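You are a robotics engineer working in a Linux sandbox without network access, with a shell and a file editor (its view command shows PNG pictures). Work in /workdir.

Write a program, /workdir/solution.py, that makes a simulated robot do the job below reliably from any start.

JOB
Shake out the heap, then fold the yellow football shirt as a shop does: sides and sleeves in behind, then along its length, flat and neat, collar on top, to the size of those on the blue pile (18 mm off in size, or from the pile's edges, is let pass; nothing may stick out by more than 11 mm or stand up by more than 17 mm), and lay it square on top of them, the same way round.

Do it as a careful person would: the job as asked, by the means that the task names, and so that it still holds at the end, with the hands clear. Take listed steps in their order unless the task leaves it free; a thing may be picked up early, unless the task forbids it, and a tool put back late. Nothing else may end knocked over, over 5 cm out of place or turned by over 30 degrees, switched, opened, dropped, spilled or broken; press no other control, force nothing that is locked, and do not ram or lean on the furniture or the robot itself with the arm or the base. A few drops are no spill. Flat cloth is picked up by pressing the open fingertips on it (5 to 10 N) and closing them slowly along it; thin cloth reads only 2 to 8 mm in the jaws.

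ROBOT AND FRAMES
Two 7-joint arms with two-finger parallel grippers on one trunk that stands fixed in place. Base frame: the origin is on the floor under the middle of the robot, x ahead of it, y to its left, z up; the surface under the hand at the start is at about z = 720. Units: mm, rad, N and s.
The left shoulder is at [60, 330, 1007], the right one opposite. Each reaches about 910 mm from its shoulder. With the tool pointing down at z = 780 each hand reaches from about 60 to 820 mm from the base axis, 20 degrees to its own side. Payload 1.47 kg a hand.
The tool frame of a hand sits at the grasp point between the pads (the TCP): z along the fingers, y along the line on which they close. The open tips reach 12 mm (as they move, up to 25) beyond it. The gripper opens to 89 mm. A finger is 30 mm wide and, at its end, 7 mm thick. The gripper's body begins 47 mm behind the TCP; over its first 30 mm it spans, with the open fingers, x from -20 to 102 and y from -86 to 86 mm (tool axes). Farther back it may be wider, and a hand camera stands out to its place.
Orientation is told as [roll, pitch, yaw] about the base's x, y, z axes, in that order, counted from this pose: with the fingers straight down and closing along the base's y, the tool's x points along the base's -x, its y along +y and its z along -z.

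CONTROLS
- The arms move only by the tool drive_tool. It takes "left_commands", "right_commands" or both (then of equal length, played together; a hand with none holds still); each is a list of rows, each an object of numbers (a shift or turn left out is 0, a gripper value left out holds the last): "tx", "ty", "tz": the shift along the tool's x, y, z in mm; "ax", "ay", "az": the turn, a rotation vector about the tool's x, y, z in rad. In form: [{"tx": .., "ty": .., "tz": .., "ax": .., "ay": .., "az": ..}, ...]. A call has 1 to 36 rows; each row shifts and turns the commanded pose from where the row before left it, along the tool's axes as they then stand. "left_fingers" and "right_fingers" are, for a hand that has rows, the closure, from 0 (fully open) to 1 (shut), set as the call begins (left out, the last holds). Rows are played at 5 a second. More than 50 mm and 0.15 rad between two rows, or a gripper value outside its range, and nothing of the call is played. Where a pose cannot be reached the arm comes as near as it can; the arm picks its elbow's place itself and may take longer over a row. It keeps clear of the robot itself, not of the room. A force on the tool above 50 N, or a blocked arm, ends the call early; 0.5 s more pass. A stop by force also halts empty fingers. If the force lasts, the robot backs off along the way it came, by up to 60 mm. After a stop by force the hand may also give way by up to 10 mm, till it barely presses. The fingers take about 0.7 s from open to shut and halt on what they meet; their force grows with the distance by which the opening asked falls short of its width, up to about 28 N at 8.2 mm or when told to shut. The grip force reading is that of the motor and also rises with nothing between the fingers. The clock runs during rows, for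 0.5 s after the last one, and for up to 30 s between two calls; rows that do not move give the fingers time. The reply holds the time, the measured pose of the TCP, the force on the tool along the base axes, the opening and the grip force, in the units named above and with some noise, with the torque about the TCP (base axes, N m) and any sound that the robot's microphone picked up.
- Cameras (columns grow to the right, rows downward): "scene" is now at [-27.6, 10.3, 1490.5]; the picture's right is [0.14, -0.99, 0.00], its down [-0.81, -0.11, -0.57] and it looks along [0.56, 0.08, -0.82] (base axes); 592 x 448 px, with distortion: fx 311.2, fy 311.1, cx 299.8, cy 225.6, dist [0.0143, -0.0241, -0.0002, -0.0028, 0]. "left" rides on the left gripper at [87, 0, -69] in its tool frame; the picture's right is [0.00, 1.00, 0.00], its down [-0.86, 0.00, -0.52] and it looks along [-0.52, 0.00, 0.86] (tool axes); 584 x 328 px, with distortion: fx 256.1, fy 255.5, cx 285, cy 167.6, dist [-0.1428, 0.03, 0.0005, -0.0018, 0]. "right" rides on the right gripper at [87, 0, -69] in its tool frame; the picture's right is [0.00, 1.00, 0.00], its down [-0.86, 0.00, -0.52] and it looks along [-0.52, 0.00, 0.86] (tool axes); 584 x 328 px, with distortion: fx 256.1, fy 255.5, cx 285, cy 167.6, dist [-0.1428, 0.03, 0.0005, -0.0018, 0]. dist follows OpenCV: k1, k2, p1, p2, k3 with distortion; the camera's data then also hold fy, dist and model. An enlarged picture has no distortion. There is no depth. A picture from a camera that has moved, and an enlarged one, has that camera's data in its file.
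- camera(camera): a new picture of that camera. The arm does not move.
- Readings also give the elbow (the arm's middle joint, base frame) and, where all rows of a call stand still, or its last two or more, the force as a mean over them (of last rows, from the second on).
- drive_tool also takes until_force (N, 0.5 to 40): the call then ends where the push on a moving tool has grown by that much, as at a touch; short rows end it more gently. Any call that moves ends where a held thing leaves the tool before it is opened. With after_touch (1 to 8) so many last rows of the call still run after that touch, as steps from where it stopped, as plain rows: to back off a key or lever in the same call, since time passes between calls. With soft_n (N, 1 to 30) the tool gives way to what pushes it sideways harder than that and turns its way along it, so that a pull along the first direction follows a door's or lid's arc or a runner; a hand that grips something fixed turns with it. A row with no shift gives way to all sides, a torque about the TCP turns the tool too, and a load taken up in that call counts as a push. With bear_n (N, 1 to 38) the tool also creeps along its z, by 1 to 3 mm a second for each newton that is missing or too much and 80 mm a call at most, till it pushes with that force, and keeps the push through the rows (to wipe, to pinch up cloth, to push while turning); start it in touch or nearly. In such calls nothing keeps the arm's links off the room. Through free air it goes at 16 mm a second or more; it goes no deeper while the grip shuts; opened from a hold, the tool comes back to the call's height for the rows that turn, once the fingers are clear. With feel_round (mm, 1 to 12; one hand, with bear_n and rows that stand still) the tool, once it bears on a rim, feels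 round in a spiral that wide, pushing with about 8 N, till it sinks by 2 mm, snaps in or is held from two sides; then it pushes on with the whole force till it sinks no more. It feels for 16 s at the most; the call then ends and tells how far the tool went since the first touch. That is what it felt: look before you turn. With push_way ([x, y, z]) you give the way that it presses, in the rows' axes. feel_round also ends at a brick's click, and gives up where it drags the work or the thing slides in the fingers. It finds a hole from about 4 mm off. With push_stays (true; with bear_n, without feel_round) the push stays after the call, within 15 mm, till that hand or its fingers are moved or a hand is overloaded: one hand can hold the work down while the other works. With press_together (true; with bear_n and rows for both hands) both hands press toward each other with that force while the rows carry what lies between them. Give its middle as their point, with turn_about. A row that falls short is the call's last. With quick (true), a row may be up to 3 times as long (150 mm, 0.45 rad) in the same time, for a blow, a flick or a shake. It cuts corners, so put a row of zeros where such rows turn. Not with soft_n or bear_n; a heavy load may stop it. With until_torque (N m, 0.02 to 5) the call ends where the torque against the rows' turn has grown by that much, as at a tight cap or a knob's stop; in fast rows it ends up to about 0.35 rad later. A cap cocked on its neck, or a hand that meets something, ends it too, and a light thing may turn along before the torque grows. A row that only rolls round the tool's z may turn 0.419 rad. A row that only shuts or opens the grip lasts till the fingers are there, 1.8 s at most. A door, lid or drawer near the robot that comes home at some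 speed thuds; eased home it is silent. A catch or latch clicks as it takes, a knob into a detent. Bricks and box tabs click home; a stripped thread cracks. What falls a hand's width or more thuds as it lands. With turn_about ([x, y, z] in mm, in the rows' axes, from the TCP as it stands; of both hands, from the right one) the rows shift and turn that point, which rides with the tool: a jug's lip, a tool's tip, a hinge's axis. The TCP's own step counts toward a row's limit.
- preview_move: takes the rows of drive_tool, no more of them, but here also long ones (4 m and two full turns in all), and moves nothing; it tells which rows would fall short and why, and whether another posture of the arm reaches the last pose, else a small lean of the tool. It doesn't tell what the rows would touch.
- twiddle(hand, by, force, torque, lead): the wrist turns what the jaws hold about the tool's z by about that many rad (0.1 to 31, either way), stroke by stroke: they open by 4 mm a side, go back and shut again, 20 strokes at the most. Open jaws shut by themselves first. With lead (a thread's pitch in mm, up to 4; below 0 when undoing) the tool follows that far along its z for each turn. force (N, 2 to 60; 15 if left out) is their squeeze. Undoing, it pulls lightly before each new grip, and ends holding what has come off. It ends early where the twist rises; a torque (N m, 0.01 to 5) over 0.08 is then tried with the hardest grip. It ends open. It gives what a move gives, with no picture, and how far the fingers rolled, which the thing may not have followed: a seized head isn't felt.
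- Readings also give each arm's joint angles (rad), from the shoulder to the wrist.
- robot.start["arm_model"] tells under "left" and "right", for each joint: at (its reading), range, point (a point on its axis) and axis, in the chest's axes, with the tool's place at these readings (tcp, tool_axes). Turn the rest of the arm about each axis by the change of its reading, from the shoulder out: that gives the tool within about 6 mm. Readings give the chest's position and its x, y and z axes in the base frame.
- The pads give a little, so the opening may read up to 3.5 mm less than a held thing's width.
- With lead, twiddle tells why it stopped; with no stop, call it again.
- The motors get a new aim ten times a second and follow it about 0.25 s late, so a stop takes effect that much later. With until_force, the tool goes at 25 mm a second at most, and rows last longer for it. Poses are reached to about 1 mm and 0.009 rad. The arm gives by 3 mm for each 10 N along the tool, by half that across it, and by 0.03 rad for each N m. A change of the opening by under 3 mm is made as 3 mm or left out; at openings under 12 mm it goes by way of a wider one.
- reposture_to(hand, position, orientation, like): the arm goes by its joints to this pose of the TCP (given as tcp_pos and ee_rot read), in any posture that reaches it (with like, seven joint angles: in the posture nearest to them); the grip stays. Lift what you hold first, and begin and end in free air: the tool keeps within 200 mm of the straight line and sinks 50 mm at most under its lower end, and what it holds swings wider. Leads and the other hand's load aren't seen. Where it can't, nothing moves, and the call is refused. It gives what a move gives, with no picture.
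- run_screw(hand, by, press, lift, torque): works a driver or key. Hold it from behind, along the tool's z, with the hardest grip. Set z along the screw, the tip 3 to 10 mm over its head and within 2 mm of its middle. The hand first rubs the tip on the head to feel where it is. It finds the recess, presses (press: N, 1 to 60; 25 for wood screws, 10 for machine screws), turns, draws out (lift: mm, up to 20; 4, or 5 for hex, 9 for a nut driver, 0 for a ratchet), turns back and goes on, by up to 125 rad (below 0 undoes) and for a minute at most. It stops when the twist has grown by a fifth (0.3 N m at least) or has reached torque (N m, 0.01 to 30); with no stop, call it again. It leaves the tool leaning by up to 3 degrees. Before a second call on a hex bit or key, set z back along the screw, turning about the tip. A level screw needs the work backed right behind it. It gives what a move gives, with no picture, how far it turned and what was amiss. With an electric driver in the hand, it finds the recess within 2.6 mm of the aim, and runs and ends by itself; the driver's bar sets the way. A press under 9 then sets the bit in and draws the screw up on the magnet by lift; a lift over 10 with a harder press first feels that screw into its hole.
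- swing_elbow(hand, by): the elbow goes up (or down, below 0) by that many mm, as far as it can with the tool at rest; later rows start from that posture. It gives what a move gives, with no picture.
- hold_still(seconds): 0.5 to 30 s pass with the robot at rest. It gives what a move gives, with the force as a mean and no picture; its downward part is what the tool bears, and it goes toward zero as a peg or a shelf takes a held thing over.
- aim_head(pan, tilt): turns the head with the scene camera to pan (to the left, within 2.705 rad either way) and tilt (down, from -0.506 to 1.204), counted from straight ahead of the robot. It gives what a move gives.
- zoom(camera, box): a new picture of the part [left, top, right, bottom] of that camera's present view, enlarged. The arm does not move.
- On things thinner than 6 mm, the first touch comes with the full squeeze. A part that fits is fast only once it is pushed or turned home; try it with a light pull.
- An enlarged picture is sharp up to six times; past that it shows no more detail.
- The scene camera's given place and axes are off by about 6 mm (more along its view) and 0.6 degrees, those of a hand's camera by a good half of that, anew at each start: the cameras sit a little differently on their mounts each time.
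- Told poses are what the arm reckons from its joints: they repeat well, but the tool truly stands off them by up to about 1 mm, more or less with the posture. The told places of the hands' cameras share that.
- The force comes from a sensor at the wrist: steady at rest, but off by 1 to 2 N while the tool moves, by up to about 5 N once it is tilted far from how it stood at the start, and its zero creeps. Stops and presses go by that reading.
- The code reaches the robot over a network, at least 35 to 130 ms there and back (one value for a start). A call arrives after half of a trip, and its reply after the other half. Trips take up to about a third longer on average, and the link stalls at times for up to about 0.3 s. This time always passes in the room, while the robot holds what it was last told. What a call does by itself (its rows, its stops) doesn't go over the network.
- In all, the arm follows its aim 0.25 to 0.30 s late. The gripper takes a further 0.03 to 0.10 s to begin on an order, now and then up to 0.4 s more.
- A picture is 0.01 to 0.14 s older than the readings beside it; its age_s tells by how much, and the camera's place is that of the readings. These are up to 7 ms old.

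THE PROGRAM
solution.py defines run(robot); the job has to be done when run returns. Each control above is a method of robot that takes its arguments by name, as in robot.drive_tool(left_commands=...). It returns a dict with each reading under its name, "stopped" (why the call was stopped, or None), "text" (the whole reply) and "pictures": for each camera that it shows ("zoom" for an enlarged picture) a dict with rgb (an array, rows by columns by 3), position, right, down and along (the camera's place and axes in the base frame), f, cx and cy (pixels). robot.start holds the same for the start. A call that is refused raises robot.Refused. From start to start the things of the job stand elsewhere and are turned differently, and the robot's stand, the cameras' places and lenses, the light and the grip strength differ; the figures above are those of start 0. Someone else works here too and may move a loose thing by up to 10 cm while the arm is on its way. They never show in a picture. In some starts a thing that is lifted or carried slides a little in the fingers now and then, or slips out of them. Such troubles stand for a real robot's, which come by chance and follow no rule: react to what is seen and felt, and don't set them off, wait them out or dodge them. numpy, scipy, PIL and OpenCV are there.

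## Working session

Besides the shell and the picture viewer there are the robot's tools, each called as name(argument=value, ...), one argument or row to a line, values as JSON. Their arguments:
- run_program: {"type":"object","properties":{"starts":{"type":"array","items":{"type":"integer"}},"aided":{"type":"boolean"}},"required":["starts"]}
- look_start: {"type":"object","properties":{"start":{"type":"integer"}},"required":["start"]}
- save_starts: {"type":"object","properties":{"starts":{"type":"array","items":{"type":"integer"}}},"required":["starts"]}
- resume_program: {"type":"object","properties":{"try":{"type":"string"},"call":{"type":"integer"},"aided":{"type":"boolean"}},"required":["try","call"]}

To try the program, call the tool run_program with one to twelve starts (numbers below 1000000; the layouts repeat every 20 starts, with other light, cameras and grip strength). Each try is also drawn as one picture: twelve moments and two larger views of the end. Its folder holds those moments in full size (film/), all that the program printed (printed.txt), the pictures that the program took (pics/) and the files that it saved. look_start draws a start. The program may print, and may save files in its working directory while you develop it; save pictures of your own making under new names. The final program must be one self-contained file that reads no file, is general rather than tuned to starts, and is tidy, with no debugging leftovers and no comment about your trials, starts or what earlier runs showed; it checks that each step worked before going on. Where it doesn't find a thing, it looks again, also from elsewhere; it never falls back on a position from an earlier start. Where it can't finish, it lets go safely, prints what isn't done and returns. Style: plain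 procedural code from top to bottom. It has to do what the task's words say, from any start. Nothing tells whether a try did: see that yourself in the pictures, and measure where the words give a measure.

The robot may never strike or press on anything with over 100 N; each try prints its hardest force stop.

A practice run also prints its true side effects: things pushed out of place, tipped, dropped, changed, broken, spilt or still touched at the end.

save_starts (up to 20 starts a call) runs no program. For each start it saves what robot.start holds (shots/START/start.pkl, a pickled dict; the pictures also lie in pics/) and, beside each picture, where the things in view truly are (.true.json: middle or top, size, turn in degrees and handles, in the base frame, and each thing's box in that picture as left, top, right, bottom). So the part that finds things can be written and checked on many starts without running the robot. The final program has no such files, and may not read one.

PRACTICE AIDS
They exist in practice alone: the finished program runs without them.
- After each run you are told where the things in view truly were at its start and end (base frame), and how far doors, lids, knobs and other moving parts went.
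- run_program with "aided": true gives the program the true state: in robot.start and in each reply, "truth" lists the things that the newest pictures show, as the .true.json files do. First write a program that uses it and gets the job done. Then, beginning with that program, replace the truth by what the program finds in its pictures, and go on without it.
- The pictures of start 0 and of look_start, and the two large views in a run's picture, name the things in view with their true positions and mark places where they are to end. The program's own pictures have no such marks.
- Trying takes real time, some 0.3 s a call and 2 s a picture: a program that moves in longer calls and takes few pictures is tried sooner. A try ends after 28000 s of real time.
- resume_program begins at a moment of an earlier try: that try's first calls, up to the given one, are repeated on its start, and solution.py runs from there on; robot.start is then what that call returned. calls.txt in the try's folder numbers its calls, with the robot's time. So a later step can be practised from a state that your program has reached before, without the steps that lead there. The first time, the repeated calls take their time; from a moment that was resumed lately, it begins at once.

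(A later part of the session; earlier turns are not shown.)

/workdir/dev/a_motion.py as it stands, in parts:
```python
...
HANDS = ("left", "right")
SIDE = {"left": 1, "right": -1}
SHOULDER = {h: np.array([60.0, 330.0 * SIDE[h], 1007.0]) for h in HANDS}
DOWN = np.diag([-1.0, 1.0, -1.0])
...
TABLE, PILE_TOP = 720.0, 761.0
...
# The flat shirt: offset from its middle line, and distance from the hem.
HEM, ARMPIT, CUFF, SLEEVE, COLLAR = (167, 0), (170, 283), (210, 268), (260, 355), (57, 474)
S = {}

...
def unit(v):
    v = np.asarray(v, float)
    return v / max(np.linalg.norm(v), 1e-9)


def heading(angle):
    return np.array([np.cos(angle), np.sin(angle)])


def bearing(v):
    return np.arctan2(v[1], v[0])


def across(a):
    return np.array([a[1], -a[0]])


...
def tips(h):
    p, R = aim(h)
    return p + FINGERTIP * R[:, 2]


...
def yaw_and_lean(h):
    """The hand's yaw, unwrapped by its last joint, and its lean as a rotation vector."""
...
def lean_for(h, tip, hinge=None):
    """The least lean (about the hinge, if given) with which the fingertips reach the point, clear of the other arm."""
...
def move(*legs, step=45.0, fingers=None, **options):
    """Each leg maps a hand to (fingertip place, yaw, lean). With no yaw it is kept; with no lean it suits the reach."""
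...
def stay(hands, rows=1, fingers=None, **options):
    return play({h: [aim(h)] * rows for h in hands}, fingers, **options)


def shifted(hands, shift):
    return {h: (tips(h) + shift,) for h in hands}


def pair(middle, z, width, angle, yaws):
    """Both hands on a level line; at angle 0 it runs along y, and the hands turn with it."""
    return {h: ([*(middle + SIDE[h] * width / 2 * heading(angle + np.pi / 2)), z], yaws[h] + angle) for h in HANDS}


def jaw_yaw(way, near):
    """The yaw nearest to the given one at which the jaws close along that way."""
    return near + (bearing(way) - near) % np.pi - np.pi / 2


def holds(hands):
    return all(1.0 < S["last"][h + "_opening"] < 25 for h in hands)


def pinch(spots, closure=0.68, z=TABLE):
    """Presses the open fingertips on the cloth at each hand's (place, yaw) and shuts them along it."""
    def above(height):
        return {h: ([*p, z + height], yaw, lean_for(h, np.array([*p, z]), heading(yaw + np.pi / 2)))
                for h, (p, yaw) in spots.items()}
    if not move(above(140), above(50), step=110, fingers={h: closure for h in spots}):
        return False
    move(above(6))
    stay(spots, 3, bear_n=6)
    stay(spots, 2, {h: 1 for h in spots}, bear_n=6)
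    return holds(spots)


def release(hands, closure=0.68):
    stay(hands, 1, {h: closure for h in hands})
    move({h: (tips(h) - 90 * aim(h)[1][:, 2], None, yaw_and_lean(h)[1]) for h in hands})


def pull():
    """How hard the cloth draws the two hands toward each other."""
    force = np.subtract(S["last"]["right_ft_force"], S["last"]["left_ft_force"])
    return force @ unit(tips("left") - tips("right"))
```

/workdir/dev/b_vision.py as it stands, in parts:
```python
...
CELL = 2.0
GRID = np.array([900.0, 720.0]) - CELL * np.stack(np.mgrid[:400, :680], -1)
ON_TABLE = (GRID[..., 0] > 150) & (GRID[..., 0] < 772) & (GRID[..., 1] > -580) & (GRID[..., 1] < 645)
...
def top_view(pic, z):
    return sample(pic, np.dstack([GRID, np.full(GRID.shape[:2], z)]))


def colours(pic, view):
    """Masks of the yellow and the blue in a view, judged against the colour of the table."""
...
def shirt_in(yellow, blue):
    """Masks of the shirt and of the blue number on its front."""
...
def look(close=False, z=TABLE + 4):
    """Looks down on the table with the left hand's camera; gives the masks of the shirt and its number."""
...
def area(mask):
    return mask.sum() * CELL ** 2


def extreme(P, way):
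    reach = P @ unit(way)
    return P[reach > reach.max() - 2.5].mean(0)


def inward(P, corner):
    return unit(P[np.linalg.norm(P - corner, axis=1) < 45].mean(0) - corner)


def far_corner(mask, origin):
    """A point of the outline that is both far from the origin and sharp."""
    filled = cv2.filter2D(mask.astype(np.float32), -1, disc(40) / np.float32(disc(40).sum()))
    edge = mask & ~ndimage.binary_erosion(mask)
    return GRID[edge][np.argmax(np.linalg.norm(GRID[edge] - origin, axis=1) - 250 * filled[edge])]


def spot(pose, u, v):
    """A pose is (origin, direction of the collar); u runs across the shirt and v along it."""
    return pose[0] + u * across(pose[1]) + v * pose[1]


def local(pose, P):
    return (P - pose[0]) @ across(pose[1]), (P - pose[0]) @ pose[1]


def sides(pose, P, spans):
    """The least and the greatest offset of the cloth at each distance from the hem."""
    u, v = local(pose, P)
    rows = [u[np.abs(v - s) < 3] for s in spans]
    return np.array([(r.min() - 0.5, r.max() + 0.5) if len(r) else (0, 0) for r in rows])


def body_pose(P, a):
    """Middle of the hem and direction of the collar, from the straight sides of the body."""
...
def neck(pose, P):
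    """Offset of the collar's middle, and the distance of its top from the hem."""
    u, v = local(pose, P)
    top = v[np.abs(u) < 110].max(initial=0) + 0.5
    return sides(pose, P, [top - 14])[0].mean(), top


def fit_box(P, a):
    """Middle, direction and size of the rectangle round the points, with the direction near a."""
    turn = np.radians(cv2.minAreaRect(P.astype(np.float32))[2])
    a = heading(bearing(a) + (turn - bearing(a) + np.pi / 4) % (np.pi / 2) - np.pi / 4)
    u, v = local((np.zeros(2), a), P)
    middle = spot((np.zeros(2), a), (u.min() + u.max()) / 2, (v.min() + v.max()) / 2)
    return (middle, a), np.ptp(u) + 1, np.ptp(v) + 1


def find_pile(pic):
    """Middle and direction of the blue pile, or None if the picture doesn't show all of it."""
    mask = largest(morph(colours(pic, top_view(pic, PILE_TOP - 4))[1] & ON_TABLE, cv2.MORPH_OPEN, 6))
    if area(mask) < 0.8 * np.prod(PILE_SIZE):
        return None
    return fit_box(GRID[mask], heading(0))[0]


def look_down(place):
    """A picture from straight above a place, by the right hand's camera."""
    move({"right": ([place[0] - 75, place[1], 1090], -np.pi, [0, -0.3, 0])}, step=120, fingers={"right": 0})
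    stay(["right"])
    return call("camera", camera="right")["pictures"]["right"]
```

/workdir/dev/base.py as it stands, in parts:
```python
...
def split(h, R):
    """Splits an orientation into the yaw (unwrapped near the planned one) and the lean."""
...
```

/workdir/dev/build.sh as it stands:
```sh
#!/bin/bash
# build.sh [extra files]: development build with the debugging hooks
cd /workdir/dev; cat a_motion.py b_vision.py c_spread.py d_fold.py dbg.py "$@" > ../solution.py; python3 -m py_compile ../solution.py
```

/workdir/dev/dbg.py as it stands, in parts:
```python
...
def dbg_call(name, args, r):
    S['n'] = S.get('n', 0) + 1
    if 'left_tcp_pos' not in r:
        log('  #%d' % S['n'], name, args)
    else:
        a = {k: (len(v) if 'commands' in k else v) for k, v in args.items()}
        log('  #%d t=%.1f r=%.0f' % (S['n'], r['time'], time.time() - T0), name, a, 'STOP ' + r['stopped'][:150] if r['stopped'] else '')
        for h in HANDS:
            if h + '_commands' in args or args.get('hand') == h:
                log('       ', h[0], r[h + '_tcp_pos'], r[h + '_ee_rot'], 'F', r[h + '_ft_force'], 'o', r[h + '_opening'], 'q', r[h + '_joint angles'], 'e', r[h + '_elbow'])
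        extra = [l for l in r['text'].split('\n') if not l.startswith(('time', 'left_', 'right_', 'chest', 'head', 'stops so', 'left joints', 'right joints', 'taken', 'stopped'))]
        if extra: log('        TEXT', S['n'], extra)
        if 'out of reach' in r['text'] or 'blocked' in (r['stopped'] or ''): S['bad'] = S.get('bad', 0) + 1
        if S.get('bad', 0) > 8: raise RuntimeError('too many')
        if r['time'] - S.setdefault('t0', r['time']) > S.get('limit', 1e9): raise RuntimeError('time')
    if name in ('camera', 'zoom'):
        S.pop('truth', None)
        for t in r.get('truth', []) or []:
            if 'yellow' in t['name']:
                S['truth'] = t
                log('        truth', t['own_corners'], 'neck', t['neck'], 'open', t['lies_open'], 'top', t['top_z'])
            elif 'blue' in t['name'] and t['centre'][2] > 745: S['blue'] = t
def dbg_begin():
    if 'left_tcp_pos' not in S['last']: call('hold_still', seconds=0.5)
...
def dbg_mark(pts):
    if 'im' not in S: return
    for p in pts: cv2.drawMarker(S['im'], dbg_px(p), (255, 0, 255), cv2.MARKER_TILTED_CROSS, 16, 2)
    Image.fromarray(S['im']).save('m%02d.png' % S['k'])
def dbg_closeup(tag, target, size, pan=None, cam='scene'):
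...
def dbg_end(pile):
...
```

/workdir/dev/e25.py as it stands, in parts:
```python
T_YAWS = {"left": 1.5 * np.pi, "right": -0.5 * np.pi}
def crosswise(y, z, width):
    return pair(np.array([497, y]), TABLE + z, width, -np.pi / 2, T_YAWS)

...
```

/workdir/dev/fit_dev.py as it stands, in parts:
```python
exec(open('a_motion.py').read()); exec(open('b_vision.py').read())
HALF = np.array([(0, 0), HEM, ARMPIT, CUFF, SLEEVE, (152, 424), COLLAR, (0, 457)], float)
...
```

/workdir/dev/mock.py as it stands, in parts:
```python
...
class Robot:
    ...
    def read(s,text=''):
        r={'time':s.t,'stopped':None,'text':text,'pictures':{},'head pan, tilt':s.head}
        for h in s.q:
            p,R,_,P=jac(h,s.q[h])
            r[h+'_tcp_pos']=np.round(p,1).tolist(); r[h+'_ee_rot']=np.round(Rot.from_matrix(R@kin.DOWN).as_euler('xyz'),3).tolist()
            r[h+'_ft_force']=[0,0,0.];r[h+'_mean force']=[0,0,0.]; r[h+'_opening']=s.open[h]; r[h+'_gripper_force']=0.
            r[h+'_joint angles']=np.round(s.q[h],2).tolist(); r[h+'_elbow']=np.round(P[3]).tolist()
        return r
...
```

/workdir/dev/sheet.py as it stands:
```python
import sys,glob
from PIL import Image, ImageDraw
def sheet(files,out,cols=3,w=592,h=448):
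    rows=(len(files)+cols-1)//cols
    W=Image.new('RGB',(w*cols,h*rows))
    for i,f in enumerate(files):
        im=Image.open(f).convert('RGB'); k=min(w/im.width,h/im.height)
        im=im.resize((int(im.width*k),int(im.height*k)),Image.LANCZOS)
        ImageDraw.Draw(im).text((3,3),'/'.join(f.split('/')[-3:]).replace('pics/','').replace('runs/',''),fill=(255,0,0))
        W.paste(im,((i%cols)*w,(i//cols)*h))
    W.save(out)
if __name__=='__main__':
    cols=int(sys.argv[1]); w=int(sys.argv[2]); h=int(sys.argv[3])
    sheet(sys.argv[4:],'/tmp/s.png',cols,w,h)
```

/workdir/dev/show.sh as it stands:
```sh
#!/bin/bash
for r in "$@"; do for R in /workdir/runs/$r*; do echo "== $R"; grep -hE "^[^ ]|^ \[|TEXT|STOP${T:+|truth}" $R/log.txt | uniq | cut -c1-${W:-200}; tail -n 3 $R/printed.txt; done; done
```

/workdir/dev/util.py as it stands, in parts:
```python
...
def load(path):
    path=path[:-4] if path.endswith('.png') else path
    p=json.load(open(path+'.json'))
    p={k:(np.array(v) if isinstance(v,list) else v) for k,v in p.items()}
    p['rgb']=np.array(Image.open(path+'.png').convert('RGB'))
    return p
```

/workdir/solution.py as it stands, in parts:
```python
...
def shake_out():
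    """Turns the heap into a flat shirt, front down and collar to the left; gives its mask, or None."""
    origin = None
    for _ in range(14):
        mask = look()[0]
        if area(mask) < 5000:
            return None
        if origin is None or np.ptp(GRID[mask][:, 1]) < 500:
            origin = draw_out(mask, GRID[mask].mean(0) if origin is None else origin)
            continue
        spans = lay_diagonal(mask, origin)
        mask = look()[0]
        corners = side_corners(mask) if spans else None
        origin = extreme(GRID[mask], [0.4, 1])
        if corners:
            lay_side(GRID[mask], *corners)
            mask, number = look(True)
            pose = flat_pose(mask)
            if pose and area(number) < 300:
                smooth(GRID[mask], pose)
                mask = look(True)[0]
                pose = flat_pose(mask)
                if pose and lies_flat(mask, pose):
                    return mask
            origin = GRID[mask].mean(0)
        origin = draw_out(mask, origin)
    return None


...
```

```bash
cd /workdir/dev; cp c_spread.py old/c_spread_v1.py; cp d_fold.py old/d_fold_v1.py; cp a_motion.py old/a_motion_v1.py; cp b_vision.py old/b_vision_v1.py
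python3 - <<'EOF'
s=open('a_motion.py').read()
a=s.index('def pinch('); b=s.index('def release(')
s=s[:a]+'''def pinch(spots, closure=0.62, z=TABLE):
    """Presses the open fingertips on the cloth at each hand's (place, yaw), shuts them along it and tries the hold."""
    leans = {h: lean_for(h, np.array([*p, z]), heading(yaw + np.pi / 2)) for h, (p, yaw) in spots.items()}

    def above(height):
        return {h: ([*p, z + height + 15 * np.sin(np.linalg.norm(leans[h]))], yaw, leans[h]) for h, (p, yaw) in spots.items()}

    if move(above(140), above(60), step=110, fingers={h: closure for h in spots}) and move(above(10), step=26):
        stay(spots, 4, bear_n=6)
        stay(spots, 2, {h: 1 for h in spots}, bear_n=6)
        log('shut', [S["last"][h + "_opening"] for h in spots], [tips(h) for h in spots])  #DBG
        if holds(spots) and move({h: (tips(h) + [0, 0, 22], None, leans[h]) for h in spots}) and holds(spots):
            return True
    log('MISSED', [S["last"][h + "_opening"] for h in spots])  #DBG
    release(spots, closure)
    return False


'''+s[b:]
s=s.replace('''def pull():''','''def put_down():
    """Lowers whatever the hands still hold onto the table, and lets go of it."""
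    log('PUT DOWN', [S["last"][h + "_opening"] for h in HANDS], [tips(h) for h in HANDS])  #DBG
    if any(holds([h]) and tips(h)[2] > 860 for h in HANDS):
        yaws = {h: yaw_and_lean(h)[0] for h in HANDS}
        width = np.clip(np.linalg.norm(tips("left") - tips("right")), 180, 300)
        move({h: ([*tips(h)[:2], max(tips(h)[2], 1200)],) for h in HANDS},
             *(pair([470, 200], z, width, 0, yaws) for z in (1200, 800)))
    release(HANDS)


def pull():''')
s=s.replace('def release(hands, closure=0.68)','def release(hands, closure=0.62)')
s=s.replace('''HEM, ARMPIT, CUFF, SLEEVE, COLLAR = (167, 0), (170, 283), (210, 268), (260, 355), (57, 474)
''','''HEM, SLEEVE, COLLAR = (167, 0), (260, 355), (57, 474)
HALF = np.array([(0, 0), HEM, (170, 283), (210, 268), SLEEVE, (152, 424), COLLAR, (0, 457)], float)
OUTLINE = np.vstack([HALF, HALF[-2:0:-1] * [-1, 1]])
''')
open('a_motion.py','w').write(s)

s=open('b_vision.py').read()
s=s.replace('''def fit_box(''','''def misfit(mask, pose):
    """The greatest half width of a patch that lies in the mask or in the flat shirt's outline, but not in both."""
    flat = np.zeros(mask.shape, np.uint8)
    corners = (GRID[0, 0] - [spot(pose, u, v) for u, v in OUTLINE]) / CELL
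    cv2.fillPoly(flat, [np.round(corners[:, ::-1]).astype(np.int32)], 1)
    return CELL * ndimage.distance_transform_edt(mask != (flat > 0)).max()


def folded_corners(mask, ends):
    """Fits the shirt's outline, folded over the line between the two ends, to the mask.

    Gives the places of the corners that are at these ends, and of those that lie free."""
    line, cell = (ends["right"], unit(ends["left"] - ends["right"])), 7
    span = np.linalg.norm(ends["left"] - ends["right"])

    def cells(u, v):
        return np.round(np.stack([v, u], -1) / cell).astype(np.int32) + 20

    u, v = local(line, GRID[mask])
    seen = np.zeros((110, 130), bool)
    seen[tuple(np.clip(cells(-u, v), 0, [129, 109]).T[::-1])] = True
    rim = np.vstack([np.linspace(a, b, int(np.linalg.norm(b - a) / 40) + 1, endpoint=False)
                     for a, b in zip(OUTLINE, np.roll(OUTLINE, -1, 0))])
    fits = []
    for a, b in ((a, b) for a in rim[rim[:, 0] >= 0] for b in rim if abs(np.linalg.norm(b - a) - span) < 45):
        u, v = local((a, unit(b - a)), OUTLINE)
        shape = np.zeros(seen.shape, np.uint8)
        for side in (1, -1):
            cv2.fillPoly(shape, [cells(side * u, v)], 1)
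        shape[:20] = 0
        shift = np.clip(np.round(np.argwhere(seen).mean(0) - np.argwhere(shape).mean(0)), -4, 4).astype(int)
        moved = np.roll(shape > 0, shift, (0, 1))
        fits.append(((moved & seen).sum() / (moved | seen).sum(), a, b, shift * cell, shape))
    held, free = {}, {}
    log('fit', max([fit[0] for fit in fits] + [0]), span)  #DBG
    if not fits or max(fit[0] for fit in fits) < 0.78:
        return held, free
    a, b, shift, shape = max(fits, key=lambda fit: fit[0])[1:]
    for name, corner, way in (("sleeve", SLEEVE, (1, 0.25)), ("hem", HEM, (1, -1))):
        for side in (1, -1):
            p = np.multiply(corner, [side, 1])
            (u, u2), (v, v2) = local((a, unit(b - a)), np.array([p, p + 30 * unit(way) * [side, 1]]))
            place, ahead = (spot(line, -abs(i) - shift[0], j + shift[1]) for i, j in ((u, v), (u2, v2)))
            near = GRID[mask][np.linalg.norm(GRID[mask] - place, axis=1) < 70]
            if min(np.linalg.norm(p - a), np.linalg.norm(p - b)) < 70:
                held[name, side] = ends["right" if np.linalg.norm(p - a) < 70 else "left"]
            elif len(near) and not shape[tuple(cells(abs(u2), v2)[::-1])]:
                free[name, side] = extreme(near, ahead - place)
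    return held, free


def fit_box(''')
open('b_vision.py','w').write(s)
EOF
cat > c_spread.py <<'EOF'
# ---------------------------------------------------------------- shaking out

CAMERAS_AHEAD = {"left": np.pi, "right": -np.pi}
CAMERAS_INWARD = {"left": np.pi / 2, "right": -np.pi / 2}
CAMERAS_LEFT = {"left": 1.5 * np.pi, "right": -np.pi / 2}
HANG = np.array([490.0, 160.0])


def shake(hands):
    up, down = shifted(hands, [0, 0, 0]), shifted(hands, [0, 0, -95])
    return move(down, down, up, up, down, down, up, step=100) and holds(hands)


def draw_out(mask, origin, depth):
    """Lifts the shirt by a corner far from the origin, shakes it and lays it out to the left."""
    P = GRID[mask]
    corner = far_corner(mask, origin)
    way = inward(P, corner)
    dbg_mark([corner])  #DBG
    if not pinch({"left": (corner + depth * way, jaw_yaw(way, 2.7))}):
        return False
    done = move(shifted(["left"], [0, 0, 140]), {"left": ([450, 110, 1230], np.pi)}, {"left": ([450, 90, 1390],)}, step=110)
    done = done and holds(["left"]) and shake(["left"])
    done = move({"left": ([450, 90, 1310],)}, {"left": ([450, 560, 765],)}, step=65) and done and holds(["left"])
    release(["left"], 0.45)
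    return done


def corner_grips(P, ends, depth):
    """Places and yaws at which the jaws close across the corner that each hand is to take."""
    grips = {}
    for h, corner in ends.items():
        way = inward(P, corner)
        turn = (bearing(way) + SIDE[h] * np.pi / 2 + np.pi) % (2 * np.pi) - np.pi
        most = bearing(corner - SHOULDER[h][:2]) + (5.6 if h == "left" else -0.6)
        grips[h] = (corner + depth * way, min(CAMERAS_LEFT[h] + np.clip(turn, -2, 2), most))
    return grips


def hang_up():
    """Lifts the pinched shirt, spreads it till it is taut and shakes it; gives the hands' distance, or 0."""
    width = min(np.linalg.norm(tips("left") - tips("right")) - 20, 470)
    if not (move(shifted(HANDS, [0, 0, 100]), pair(HANG, 1170, width, 0, CAMERAS_LEFT), step=80) and holds(HANDS)):
        return 0
    slack = pull()
    while pull() - slack < 4 and width < 566:
        width += 8 if pull() - slack > 2.5 else 20
        if not (move(pair(HANG, 1170, width, 0, CAMERAS_LEFT)) and holds(HANDS)):
            return 0
    log('taut', width, pull() - slack)  #DBG
    width -= 14
    return width if move(pair(HANG, 1170, width, 0, CAMERAS_LEFT)) and shake(HANDS) else 0


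def lay_away(width):
    """Lays the hanging shirt down, drawing it away from the robot."""
    path = ((300, 1110), (300, 1060), (620, 790), (680, 740))
    return move(*(pair([x, 240], z, width - 6, 0, CAMERAS_LEFT) for x, z in path), step=60) and holds(HANDS)


def crosswise(y, height, width):
    return pair([HANG[0], y], TABLE + height, width, -np.pi / 2, CAMERAS_LEFT)


def lay_crosswise(width):
    """Turns the shirt that hangs by its sleeves and lays it down to the left; the way back opens out the collar."""
    turn = [pair(HANG - [0, 170 * k], 1170 - 50 * k, width, -np.pi / 2 * k, CAMERAS_LEFT) for k in (0.25, 0.5, 0.75, 1)]
    path = ((-10, 350), (260, 125), (310, 88), (298, 50), (255, 12))
    return (move(*turn, step=40) and holds(HANDS)
            and move(*(crosswise(y, height, width) for y, height in path), step=35) and holds(HANDS))


def pull_shoulders(P, pose, depth):
    """Draws the shoulders away from the hem, which pulls out the ridge between the sleeves."""
    u, v = local(pose, P)
    angle = bearing(pose[1]) - np.pi / 2
    spots = {h: (spot(pose, SIDE[h] * 100, v[np.abs(u - SIDE[h] * 100) < 3].max(initial=0) - depth), CAMERAS_LEFT[h] - np.pi / 2 + angle)
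             for h in HANDS}
    dbg_mark([s[0] for s in spots.values()])  #DBG
    if pinch(spots):
        start = min(local(pose, tips(h)[:2])[1] for h in HANDS)
        hem = np.clip(pose[0][1], -10, 30)
        path = ((max(385, start + 10), 45), (max(420, start + 15), 25), (max(436, start + 20), 8))
        move(*(crosswise(hem + v, height, 200) for v, height in path), step=18)
        release(HANDS)


def by_side(a, b):
    return dict(zip(HANDS, sorted((a, b), key=lambda p: -p[1])))


def next_corners(mask):
    """In a shirt that was laid away from the robot: the two corners to take next, and whether both are sleeves."""
    P = GRID[mask]
    far_edge = P[P[:, 0] > min(620, P[:, 0].max() - 60)]
    ends = {h: extreme(far_edge, [0.4, SIDE[h]]) for h in HANDS}
    held, free = folded_corners(mask, ends)
    found = {**held, **free}
    log('held', list(held), 'free', list(free))  #DBG
    if len(held) == 2 and ("sleeve", 1) in found and ("sleeve", -1) in found:
        return by_side(found["sleeve", 1], found["sleeve", -1]), True
    for side in sorted((1, -1), key=lambda side: ("hem", side) not in held):
        if ("hem", side) in found and ("sleeve", -side) in found:
            return by_side(found["hem", side], found["sleeve", -side]), False
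    third = far_corner(mask, (ends["left"] + ends["right"]) / 2 + [150, 0])
    return by_side(third, max(ends.values(), key=lambda p: np.linalg.norm(p - third))), False


def shake_out():
    """Turns the heap into a flat shirt, front down and collar to the left; gives its mask, or None."""
    state, origin, misses, pulls = "heap", None, 0, 0
    for _ in range(30):
        mask, number = look(state == "crosswise")
        if area(mask) < 5000 or GRID[mask][:, 1].mean() < -110:
            if not fetch():
                return None
            state = "heap"
            continue
        P, depth, sleeves = GRID[mask], (13, 20, 9)[misses % 3], False
        log('state', state, 'area', area(mask), 'number', area(number))  #DBG
        if state == "drawn":
            right = far_corner(mask, extreme(P, [0, 1]))
            ends = by_side(far_corner(mask, right), right)
        elif state == "away":
            ends, sleeves = next_corners(mask)
        elif state == "crosswise":
            pose = body_pose(P, heading(np.pi / 2))
            body = np.ptp(sides(pose, P, range(40, 181, 20)), axis=1)
            log('crosswise', pose, body, neck(pose, P), 'misfit', misfit(mask, pose))  #DBG
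            face_down = area(number) < 300
            if face_down and pose[1][1] > 0.9 and np.abs(body - 2 * HEM[0]).max() < 35 and neck(pose, P)[1] > 325:
                if misfit(mask, pose) < 14:
                    return mask
                if pulls < 3:
                    pull_shoulders(P, pose, (15, 20, 12)[pulls])
                    pulls += 1
                    continue
            far = 1 if face_down else -1
            ends = {"left": extreme(P, [far, 0.2]), "right": extreme(P, [-far, -1.5])}
        if state == "heap" or misses > 2 or not within_reach(ends):
            drawn = draw_out(mask, P.mean(0) if origin is None else origin, depth)
            state, origin, misses = ("drawn", np.array([450, 560]), 0) if drawn else ("heap", P[len(P) * misses // 7 % len(P)], misses + 1)
            continue
        dbg_mark(ends.values())  #DBG
        if not pinch(corner_grips(P, ends, depth)):
            misses += 1
            continue
        width, origin, misses, pulls = hang_up(), None, 0, 0
        sleeves = sleeves and width > 480
        if width and (lay_crosswise(width) if sleeves else lay_away(width)):
            state = "crosswise" if sleeves else "away"
            release(HANDS)
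        else:
            state = "heap"
            put_down()
    return None


def within_reach(ends):
    apart = ends["left"] - ends["right"]
    return (np.linalg.norm(apart) > 260 and apart[1] > 60
            and all(np.linalg.norm(p - SHOULDER[h][:2]) < 760 for h, p in ends.items()))


def fetch():
    """Looks for the shirt on the right of the table and brings it back to the middle; tells whether it was seen."""
    move({"left": ([400, 380, 1100], np.pi)}, step=120)
    pic = look_down([500, -280])
    yellow, blue = colours(pic, top_view(pic, PILE_TOP))
    mask = shirt_in(yellow & ON_TABLE, blue)[0]
    if area(mask) < 5000:
        return False
    place = GRID[np.unravel_index(np.argmax(ndimage.distance_transform_edt(mask)), mask.shape)]
    move({"right": ([*place, 860], -np.pi)}, step=110, fingers={"right": 0.4})
    move({"right": ([*place, TABLE],)}, until_force=4)
    if pinch({"right": (place, -np.pi)}, 0.4, tips("right")[2]):
        move({"right": ([*place, 1250],)}, {"right": ([450, 80, 1250],)}, {"right": ([450, 110, 800],)}, step=70)
        release(["right"], 0.4)
    return True


EOF
cat > d_fold.py <<'EOF'
# ---------------------------------------------------------------- folding

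def fold_over(goals, lift, step):
    """Carries the pinched cloth in an arc to each hand's (place, height above the table), and lets go."""
    legs = []
    for angle in np.linspace(0, np.pi, 9)[1:]:
        legs.append({})
        for h, (place, height) in goals.items():
            way = place - tips(h)[:2]
            rise = max(lift * np.linalg.norm(way) / 2, 30) * np.sin(angle) + height * angle / np.pi
            legs[-1][h] = ([*(tips(h)[:2] + way * (1 - np.cos(angle)) / 2), TABLE + max(rise, 14)],)
    done = move(*legs, step=step) and holds(HANDS)
    release(HANDS, 0.7)
    return done


def fold_side(side):
    """Folds the far (1) or the near (-1) side in, with its sleeve."""
    for extra in (0, 6, -3):
        P = GRID[look(True, TABLE + 5)[0]]
        pose = body_pose(P, heading(np.pi / 2))
        if side > 0:
            at_hem, at_sleeve = 98, neck(pose, P)[0] + 106
        else:
            far = sides(pose, P, [30, 60, 340, 380])[:, 1]
            at_hem, at_sleeve = far[:2].mean() - 197, far[2:].mean() - 211
        tip = local(pose, extreme(P, side * across(pose[1]) + 0.2 * pose[1]))
        edge = sides(pose, P, [15, 20, 25])[:, (side + 1) // 2].mean()
        log('fold', side, 'tip', tip, 'edge', edge, 'line', at_hem, at_sleeve)  #DBG
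        angle = bearing(pose[1]) - np.pi / 2
        if pinch({"left": (spot(pose, tip[0] - side * (10 + extra), tip[1]), CAMERAS_INWARD["left"] + angle),
                  "right": (spot(pose, edge - side * (9 + extra), 18), CAMERAS_INWARD["right"] + angle)}, 0.7):
            return fold_over({"left": (spot(pose, 2 * at_sleeve - tip[0] + side * (20 + extra), tip[1] + 2), 16 if side > 0 else 24),
                              "right": (spot(pose, 2 * at_hem - edge + side * (26 + extra), 21), 14)}, 0.8, 25)
    return False


def fold_half():
    """Folds the hem up to the shoulders."""
    for extra in (0, 6, -3):
        P = GRID[look(True, TABLE + 8)[0]]
        pose = body_pose(P, heading(np.pi / 2))
        log('strip', sides(pose, P, np.arange(20, 460, 40)).T, neck(pose, P))  #DBG
        hem = sides(pose, P, [15, 20, 25]).mean(0)
        half = max(np.ptp(hem) / 2 - 15, 84)
        angle = bearing(pose[1]) - np.pi / 2
        if pinch({h: (spot(pose, hem.mean() + SIDE[h] * half, 10 + extra), CAMERAS_AHEAD[h] + angle) for h in HANDS}, 0.65):
            middle, top = sides(pose, P, [380, 400]).mean(), neck(pose, P)[1]
            return fold_over({h: (spot(pose, middle + SIDE[h] * (half + 3), top - 55 - extra), 26) for h in HANDS}, 0.85, 30)
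    return False


def lay_on_pile(pile):
    """Lifts the packet by its fold and lays it on the pile, drawing it toward the robot so that the collar comes up."""
    for extra in (0, 6, -3):
        pose, width, length = fit_box(GRID[look(True, TABLE + 14)[0]], heading(np.pi / 2))
        log('packet', pose, width, length)  #DBG
        width = max(width - 38, 168)
        start, end = bearing(pose[1]) - np.pi, bearing(pile[1])
        yaws = {h: CAMERAS_AHEAD[h] + np.pi / 2 for h in HANDS}
        fold = spot(pose, 0, 13 + extra - length / 2)
        if pinch({h: (goal[0][:2], goal[1]) for h, goal in pair(fold, TABLE, width, start, yaws).items()}):
            break
    else:
        return False
    rise = [pair(fold + v * pose[1], z, width, start, yaws) for v, z in ((10, 780), (40, 860), (90, 940), (120, 1030))]
    here, there = fold + 120 * pose[1], spot(pile, 0, 105)
    carry = [pair(here + (there - here) * k, 1030, width, start + (end - start) * k, yaws) for k in np.linspace(0, 1, 7)[1:]]
    lower = [pair(spot(pile, 0, v), z, width, end, yaws)
             for v, z in ((105, 985), (60, 968), (10, 940), (-35, 900), (-72, 850), (-97, 805), (-108, 775))]
    for legs in (rise, carry, lower):
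        if not (move(*legs, step=28) and holds(HANDS)):
            put_down()
            return False
        if legs is carry: dbg_closeup('hang', [*there, 900], 500, -0.3)  #DBG
    release(HANDS, 0.6)
    return True


def run(robot):
    S.update(robot=robot, last=robot.start, aim={})
    dbg_begin()  #DBG
    for _ in range(2):
        if shake_out() is None:
            print("not flat")
            return
        if fold_side(1) and fold_side(-1) and fold_half():
            break
    else:
        return
    finish()


def finish():
    look()
    pile = find_pile(look_down([520, -290]))
    log('pile', pile)  #DBG
    pile = find_pile(look_down(pile[0]))
    log('pile', pile)  #DBG
    lay_on_pile(pile)
    move({"left": ([400, 250, 1000], np.pi)}, step=100)
    dbg_end(pile)  #DBG


EOF
sed -i "s/'stops so', //; s/'head', /'head', 'stops so', /" dbg.py; grep -n "extra = " dbg.py
cat > /tmp/t.py <<'EOF'
import glob,os
os.chdir('/workdir/dev')
exec(open('a_motion.py').read()); exec(open('b_vision.py').read()); exec(open('c_spread.py').read())
def log(*a): print(*a)
np.set_printoptions(precision=0,suppress=True)
for f in ['036_start0/k02','036_start0/k03','033_start0/k02','033_start0/k06']:
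    m=np.load('../runs/'+f+'.npz')['mask']; P=GRID[m]; pose=body_pose(P,heading(np.pi/2)); print(f,pose,misfit(m,pose))
for d in sorted(glob.glob('../runs/026_*')) + ['../runs/033_start0']:
    L = open(d + '/log.txt').read().split('\n'); pend = False
    for i, l in enumerate(L):
        if l.startswith('diagonal') or (l.startswith('width 570')): pend = float(l.split()[1])
        if l.startswith('look') and pend:
            k = int(l.split()[1]); pend = False
            mask = np.load(d + '/k%02d.npz' % k)['mask']
            e,s=next_corners(mask); print('   ',d[8:],k,e,s,within_reach(e),[round(v[1],2) for v in corner_grips(GRID[mask],e,13).values()])
EOF
python3 /tmp/t.py; ls ../runs/02[0-3]_start0/*.png | head -40
```

```text
20:        extra = [l for l in r['text'].split('\n') if not l.startswith(('time', 'left_', 'right_', 'chest', 'head', 'stops so', 'left joints', 'right joints', 'taken', 'stopped'))]
036_start0/k02 (array([493.,   5.]), array([0., 1.])) 63.245553203367585
036_start0/k03 (array([495.,  12.]), array([0., 1.])) 31.622776601683793
033_start0/k02 (array([519.,  52.]), array([-0.,  1.])) 113.29607230614837
033_start0/k06 (array([495., -53.]), array([0., 1.])) 64.40496875241847
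fit 0.9387679822943563 524.8697846288416
held [('sleeve', 1), ('sleeve', -1)] free [('hem', 1), ('hem', -1)]
    026_start0 5 {'left': array([658., 518.]), 'right': array([661.,  -7.])} True True [np.float64(4.7), np.float64(-1.27)]
fit 0.9201730239874164 560.6590130274272
held [('sleeve', -1), ('hem', 1)] free [('sleeve', 1)]
    026_start0 7 {'left': array([710., 535.]), 'right': array([376., 134.])} True True [np.float64(4.17), np.float64(-2.41)]
fit 0.9289991445680068 551.1640011583117
held [('sleeve', 1), ('hem', -1)] free [('sleeve', -1)]
    026_start0 11 {'left': array([400., 382.]), 'right': array([660., -38.])} True True [np.float64(5.51), np.float64(-1.39)]
fit 0.9124210526315789 564.5517983943976
held [('sleeve', -1), ('hem', 1)] free [('sleeve', 1)]
    026_start13 8 {'left': array([686., 529.]), 'right': array([405., 130.])} True True [np.float64(4.1), np.float64(-2.52)]
fit 0.9327102803738317 553.3497625259984
held [('sleeve', -1), ('hem', 1)] free [('sleeve', 1)]
    026_start14 4 {'left': array([678., 528.]), 'right': array([340., 135.])} True True [np.float64(4.29), np.float64(-2.49)]
fit 0.8268348623853211 569.3482534209352
held [('sleeve', -1), ('hem', 1)] free [('sleeve', 1)]
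    026_start17 4 {'left': array([687., 539.]), 'right': array([416.,  82.])} True True [np.float64(4.38), np.float64(-2.39)]
fit 0.9242157208318647 538.626439235101
held [('sleeve', 1), ('sleeve', -1)] free [('hem', 1), ('hem', -1)]
    026_start17 7 {'left': array([676., 522.]), 'right': array([666., -17.])} True True [np.float64(4.26), np.float64(-1.34)]
fit 0.8574477166026462 545.019306261311
held [('hem', -1)] free [('sleeve', 1), ('sleeve', -1), ('hem', 1)]
    026_start17 9 {'left': array([681., 519.]), 'right': array([548., -29.])} False True [np.float64(4.43), np.float64(-2.25)]
fit 0.9191434963247044 525.2860478813095
held [('sleeve', 1), ('sleeve', -1)] free [('hem', 1), ('hem', -1)]
    026_start17 11 {'left': array([684., 510.]), 'right': array([698., -15.])} True True [np.float64(4.34), np.float64(-1.08)]
fit 0.9221128021486124 527.7142857142858
held [('hem', -1)] free [('sleeve', 1), ('sleeve', -1), ('hem', 1)]
    026_start3 4 {'left': array([681., 519.]), 'right': array([514., -10.])} False True [np.float64(4.26), np.float64(-2.42)]
fit 0.9107744107744108 571.1132295680553
held [('sleeve', 1), ('hem', -1)] free [('sleeve', -1)]
    026_start4 4 {'left': array([360., 368.]), 'right': array([654., -20.])} True True [np.float64(5.73), np.float64(-1.63)]
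fit 0.9187540141297367 527.7279252771109
held [('sleeve', 1), ('sleeve', -1)] free [('hem', 1), ('hem', -1)]
    026_start4 6 {'left': array([678., 519.]), 'right': array([684.,  -8.])} True True [np.float64(4.34), np.float64(-1.17)]
fit 0.9099451840250588 536.810319829955
held [('sleeve', 1), ('hem', -1)] free [('sleeve', -1)]
    026_start9 6 {'left': array([388., 400.]), 'right': array([719.,  -7.])} True True [np.float64(5.64), np.float64(-1.0)]
fit 0.889315910837817 556.9087603431452
held [('sleeve', -1), ('hem', 1)] free [('sleeve', 1)]
    026_start9 8 {'left': array([705., 519.]), 'right': array([368., 123.])} True True [np.float64(4.13), np.float64(-2.45)]
fit 0.944104134762634 554.6826832243667
held [('sleeve', -1), ('hem', 1)] free [('sleeve', 1)]
    026_start9 12 {'left': array([675., 527.]), 'right': array([348., 138.])} True True [np.float64(4.37), np.float64(-2.49)]
fit 0.9204166666666667 560.1910611062182
held [('sleeve', -1), ('hem', 1)] free [('sleeve', 1)]
    033_start0 4 {'left': array([696., 513.]), 'right': array([375., 106.])} True True [np.float64(4.35), np.float64(-2.5)]
../runs/020_start0/film.png
../runs/020_start0/m01_laid.png
../runs/020_start0/m02_flat.png
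../runs/020_start0/m03_side.png
../runs/020_start0/m04_side.png
../runs/020_start0/v01_laid.png
../runs/020_start0/v02_flat.png
../runs/020_start0/v03_side.png
../runs/020_start0/v04_side.png
../runs/021_start0/c_free-1.png
../runs/021_start0/c_free1.png
../runs/021_start0/c_held-1.png
../runs/021_start0/c_held1.png
../runs/021_start0/film.png
../runs/021_start0/m01_side.png
../runs/021_start0/m02_side.png
../runs/021_start0/v01_side.png
../runs/021_start0/v02_side.png
../runs/022_start0/c_free.png
../runs/022_start0/film.png
../runs/022_start0/m01_flat.png
../runs/022_start0/m02_far.png
../runs/022_start0/m03_near.png
../runs/022_start0/v01_flat.png
../runs/022_start0/v02_far.png
../runs/022_start0/v03_near.png
../runs/023_start0/c_free.png
../runs/023_start0/c_half.png
../runs/023_start0/c_halfheld.png
../runs/023_start0/film.png
../runs/023_start0/m01_far.png
../runs/023_start0/m02_near.png
../runs/023_start0/m03_half.png
../runs/023_start0/v01_far.png
../runs/023_start0/v02_near.png
../runs/023_start0/v03_half.png
```

```bash
cd /workdir/dev; python3 - <<'EOF'
s=open('c_spread.py').read()
s=s.replace('''    for _ in range(30):
''','''    state = S.pop('state', state)  #DBG
    for _ in range(30):
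''')
open('c_spread.py','w').write(s)
EOF
echo "S['state']='away'; S['limit']=330" > e37.py; ./build.sh e37.py; python3 mock.py 0 ../runs/036_start0/v01.png ../runs/036_start0/v02.png ../runs/022_start0/v01_flat.png ../runs/022_start0/v01_flat.png ../runs/022_start0/v02_far.png ../runs/022_start0/v03_near.png ../runs/023_start0/v03_half.png 2>&1 | tail -20; grep -E "^[^ ]" /tmp/mock/log.txt | cut -c1-200 | head -50
```

```text
  File "/workdir/solution.py", line 683, in run
    if shake_out() is None:
       ~~~~~~~~~^^
  File "/workdir/solution.py", line 566, in shake_out
    width, origin, misses, pulls = hang_up(), None, 0, 0
                                   ~~~~~~~^^
  File "/workdir/solution.py", line 465, in hang_up
    if not (move(pair(HANG, 1170, width, 0, CAMERAS_LEFT)) and holds(HANDS)):
            ~~~~^^^^^^^^^^^^^^^^^^^^^^^^^^^^^^^^^^^^^^^^^^
  File "/workdir/solution.py", line 137, in move
    return play(paths, fingers, **({"quick": True} if quick else {}), **options)
  File "/workdir/solution.py", line 108, in play
    reply = call("drive_tool", **args, **options)
  File "/workdir/solution.py", line 44, in call
    dbg_call(name, args, reply)  #DBG
    ~~~~~~~~^^^^^^^^^^^^^^^^^^^
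  File "/workdir/solution.py", line 727, in dbg_call
    if r['time'] - S.setdefault('t0', r['time']) > S.get('limit', 1e9): raise RuntimeError('time')
                                                                        ^^^^^^^^^^^^^^^^^^^^^^^^^^
RuntimeError: time
look 1 call 3 t 4.0
state away area 126456.0 number 2052.0
fit 0.939 523.123
held [('sleeve', 1), ('sleeve', -1)] free [('hem', 1), ('hem', -1)]
shut [4.0, 4.0] [([657.1 , 503.75, 729.7 ]), ([656.48,   6.47, 729.4 ])]
taut 570 0.0
look 2 call 24 t 34.0
state crosswise area 126620.0 number 2084.0
crosswise (([674.85,  78.28]), ([-0.79,  0.61])) [116.96 139.4  180.62 225.01 263.42 311.83 349.02 387.43] ((78.793), (469.793)) misfit 59.363
shut [4.0, 4.0] [([363.1, 416.2, 729.9]), ([658.2,   6.9, 730. ])]
taut 570 0.0
look 3 call 43 t 57.999
state away area 119768.0 number 0.0
fit 0.743 288.706
held [] free []
shut [4.0] [([240.08, 252.59, 734.36])]
look 4 call 56 t 77.199
state drawn area 162796.0 number 0.0
shut [4.0, 4.0] [([248.96, 295.89, 734.46]), ([652.9, -24.7, 730. ])]
taut 570 0.0
look 5 call 75 t 101.399
state away area 162844.0 number 0.0
fit 0.924 415.995
held [('hem', 1)] free [('sleeve', -1), ('hem', -1)]
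shut [4.0, 4.0] [([250.72, 296.85, 734.36]), ([650.7, -24.9, 730. ])]
taut 570 0.0
look 6 call 94 t 125.599
state away area 129104.0 number 0.0
fit 0.931 467.014
held [('hem', 1)] free [('sleeve', -1), ('hem', -1)]
shut [4.0, 4.0] [([252.42, 295.65, 734.46]), ([590.3, -34.4, 730. ])]
taut 572.351 0.0
look 7 call 114 t 150.600
state away area 95884.0 number 0.0
fit 0.863 471.653
held [] free [('sleeve', 1), ('sleeve', -1), ('hem', 1), ('hem', -1)]
shut [4.0, 4.0] [([415.6, 401.9, 730.1]), ([393.4, -16.8, 729.9])]
taut 579.288 0.0
look 8 call 137 t 177.800
state away area 45440.0 number 1336.0
fit 0.362 230.586
held [] free []
shut [4.0, 4.0] [([410.7, 412.4, 730. ]), ([367.78,  30.33, 504.44])]
taut 570 0.0
look 9 call 156 t 222.600
state away area 45440.0 number 1336.0
fit 0.362 230.586
held [] free []
shut [4.0, 4.0] [([410.8, 412.4, 729.9]), ([ 542.84, -276.52,  653.54])]
taut 570 0.0
```

```bash
cd /workdir/dev; python3 mock.py 0 ../runs/036_start0/v01.png ../runs/036_start0/v01.png ../runs/036_start0/v02.png ../runs/022_start0/v01_flat.png ../runs/022_start0/v01_flat.png ../runs/022_start0/v02_far.png ../runs/022_start0/v03_near.png ../runs/023_start0/v03_half.png 2>&1 | grep -E "^call" | head -20;  python3 mock.py 0 ../runs/036_start0/v01.png ../runs/036_start0/v02.png ../runs/022_start0/v01_flat.png ../runs/022_start0/v01_flat.png ../runs/022_start0/v02_far.png ../runs/022_start0/v03_near.png ../runs/023_start0/v03_half.png 2>&1 | grep -E "^call" | head; grep -A12 -E "^look 8" /tmp/mock/log.txt | cut -c1-220
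```

```text
call 152  right arm near WALL -500.0
call 155  right arm near WALL -519.0
call 175  right FAST joint 0.65 at [ 466. -176. 1023.]
call 178  right SHORT 9 at [516.  59. 954.] q [ 3.05 -0.73 -2.05  1.44 -0.57  1.33 -1.02]
call 179  right SHORT 46 at [507. 126. 796.] q [ 3.05 -1.42 -1.67  1.36 -1.3   1.44 -0.96]
call 182  right SHORT 35 at [651.  20. 779.] q [ 3.05 -1.54 -1.58  0.96 -1.42  1.56 -1.1 ]
call 183  left FAST joint 0.70 at [411. 412. 828.]
call 190  right arm near WALL -480.0
call 191  right arm near WALL -480.0
call 193  right SHORT 5 at [680. -35. 856.] q [ 3.05 -1.34 -1.68  0.94 -1.32  1.62 -0.71]
call 194  right arm near WALL -499.0
call 197  right arm near WALL -563.0
call 198  right SHORT 41 at [498. 127. 795.] q [ 3.05 -1.4  -1.69  1.4  -1.29  1.43 -0.95]
call 201  right SHORT 4 at [507. 111. 780.] q [ 3.05 -1.54 -1.57  1.42 -1.44  1.51 -0.92]
call 202  left FAST joint 0.61 at [411. 412. 828.] right SHORT 22 at [508. 109. 830.] q [ 3.05 -1.44 -1.54  1.4  -1.4   1.59 -0.9 ]
call 218  right arm near WALL -483.0
call 219  right arm near WALL -483.0
call 222  right arm near WALL -498.0
call 225  right arm near WALL -562.0
call 226  right SHORT 46 at [521. 120. 796.] q [ 3.05 -1.4  -1.7   1.33 -1.28  1.43 -0.97]
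call 70  left FAST joint 0.60 at [483. 515. 932.]
call 138  right SHORT 530 at [583. 204. 888.] q [ 0.82  1.66  0.09 -0.05  0.12  2.4  -1.44] right FAST joint 0.93 at [583. 204. 888.]
call 139  right SHORT 18 at [575. 193. 772.] q [ 0.74  1.43  0.12  0.32 -0.01  1.4  -1.53]
call 142  right SHORT 68 at [379.  38. 530.] q [ 0.85  2.06  0.14 -0.05 -0.02  1.95 -1.55]
call 143  left FAST joint 0.60 at [411. 412. 828.] right SHORT 77 at [ 461. -324.  642.] q [ 3.05 -2.02 -3.05 -0.05 -3.05 -1.66 -2.95]
call 144  right SHORT 45 at [ 472. -288.  635.] q [ 3.05 -2.02 -3.05 -0.05 -2.93 -1.66  2.71]
call 145  right SHORT 45 at [ 472. -290.  635.] q [ 3.05 -2.02 -3.05 -0.05 -2.94 -1.66  2.68]
call 146  right SHORT 48 at [ 472. -292.  638.] q [ 3.05 -2.02 -3.05 -0.05 -2.95 -1.66  2.64]
call 147  right SHORT 48 at [ 471. -294.  637.] q [ 3.05 -2.02 -3.05 -0.05 -2.96 -1.66  2.6 ]
call 148  right SHORT 47 at [ 471. -296.  637.] q [ 3.05 -2.02 -3.05 -0.05 -2.96 -1.66  2.56]
look 8 call 137 t 177.800
state away area 45440.0 number 1336.0
fit 0.362 230.586
held [] free []
  #138 t=180.4 r=12 drive_tool {'left_fingers': 0.62, 'right_fingers': 0.62, 'left_commands': 10, 'right_commands': 10, 'quick': True} 
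        l [410.8, 412.4, 806.1] [0.001, -0.0, -0.832] F [0, 0, 0.0] o 33.744 q [-2.19, 0.14, 1.92, 2.63, -0.25, 0.57, 2.26] e [87.0, 377.0, 1300.0]
        r [558.1, 170.8, 800.4] [-0.0, 0.107, -0.863] F [0, 0, 0.0] o 33.744 q [0.69, 1.07, 0.14, 0.88, -0.01, 1.18, -1.52] e [273.0, -144.0, 1101.0]
        TEXT 138 ['']
  #139 t=181.6 r=12 drive_tool {'left_commands': 3, 'right_commands': 3} 
        l [410.7, 412.4, 756.0] [0.0, -0.0, -0.832] F [0, 0, 0.0] o 33.744 q [-2.22, -0.27, 2.08, 2.62, 0.56, 0.45, 1.67] e [158.0, 277.0, 1283.0]
        r [380.9, 40.2, 524.6] [-0.68, 0.073, -0.836] F [0, 0, 0.0] o 33.744 q [0.81, 2.03, 0.11, -0.05, -0.01, 1.84, -1.54] e [220.0, -153.0, 830.0]
        TEXT 139 ['']
  #140 t=183.0 r=12 drive_tool {'left_commands': 4, 'right_commands': 4, 'bear_n': 6} 
```

resume_program(
  try="026_start0",
  call=55,
  aided=true,
)

```text
start 0: the program ran to its end; ended at 295 s after 112 calls; force stops 0; side effects: none; picture: runs/037_start0/film.png
truly, at the start (base frame, mm): yellow football shirt middle [451.0, 50.0, 755.0], its own corners (two of the hem, then the upper outer ends) [[532.0, 45.0, 722.0], [456.0, 27.0, 721.0], [434.0, 148.0, 721.0], [512.0, -23.0, 723.0]], the middle of its top edge [360.0, 103.0, 721.0], 17% lying open; folded blue shirt middle [477.0, -218.0, 751.0], turned -115.0 degrees; folded blue shirt middle [471.0, -220.0, 730.0], turned -118.0 degrees
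truly, at the end (base frame, mm): yellow football shirt middle [479.0, -200.0, 771.0], its own corners (two of the hem, then the upper outer ends) [[568.0, -144.0, 755.0], [479.0, -323.0, 763.0], [520.0, -289.0, 771.0], [566.0, -196.0, 770.0]], the middle of its top edge [605.0, -232.0, 761.0], 36% lying open
```

```bash
cd /workdir/dev; W=260 ./show.sh 037; python3 sheet.py 4 480 357 ../runs/037_start0/m0*.png ../runs/037_start0/c_*.png
```

```text
== /workdir/runs/037_start0
look 1 call 3 t 106.0
state away area 126680.0 number 2192.0
fit 0.937 525.260
held [('sleeve', 1), ('sleeve', -1)] free [('hem', 1), ('hem', -1)]
shut [4.1, 6.4] [([661.78, 504.15, 721.3 ]), ([659.23,   7.28, 721.5 ])]
taut 538 4.300
look 2 call 23 t 151.1
state crosswise area 120564.0 number 0.0
crosswise (([493.05,   5.65]), ([-0.,  1.])) [349.02 347.02 347.02 347.02 347.02 347.02 345.02 345.02] ((-8.640), (353.105)) misfit 61.611
shut [6.9, 3.6] [([589.85, 314.47, 722.8 ]), ([392.93, 319.68, 727.21])]
look 3 call 35 t 177.6
state crosswise area 167856.0 number 0.0
crosswise (([496.85,  15.63]), ([-0.01,  1.  ])) [351.08 347.08 347.05 345.08 345.08 343.08 343.02 341.08] ((-11.357), (473.804)) misfit 10.770
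look 4 call 38 t 180.6
fold 1 tip ((256.581), (362.013)) edge 172.350 line 98 92.431
shut [2.4, 3.6] [([739.28, 379.9 , 721.  ]), ([659.87,  35.89, 722.72])]
look 5 call 49 t 201.7
fold -1 tip ((-219.767), (347.809)) edge -134.320 line -62.099 -81.735
shut [2.0, 2.4] [([240.78, 352.78, 728.87]), ([334.75,  30.38, 721.8 ])]
look 6 call 60 t 222.0
strip [[-100.15 -102.36 -104.91 -105.13 -103.67 -104.06 -104.44 -108.74 -109.28 -109.66 -104.05]
 [ 105.09  102.79  102.41  104.03  105.64  105.26  106.88  104.5   106.03  105.73  103.35]] ((13.176), (473.040))
shut [4.8, 1.5] [([576.33,  27.69, 722.8 ]), ([399.98,  22.98, 724.2 ])]
look 7 call 72 t 245.3
pile (([ 478.2, -216.6]), ([ 0.89, -0.45]))
pile (([ 476.99, -214.08]), ([ 0.9 , -0.44]))
look 8 call 81 t 254.1
packet (([473.25, 355.12]), ([-0.05,  1.  ])) 217.279 250.252
shut [2.8, 2.4] [([567.72, 247.24, 726.7 ]), ([390.21, 237.94, 726.82])]
```

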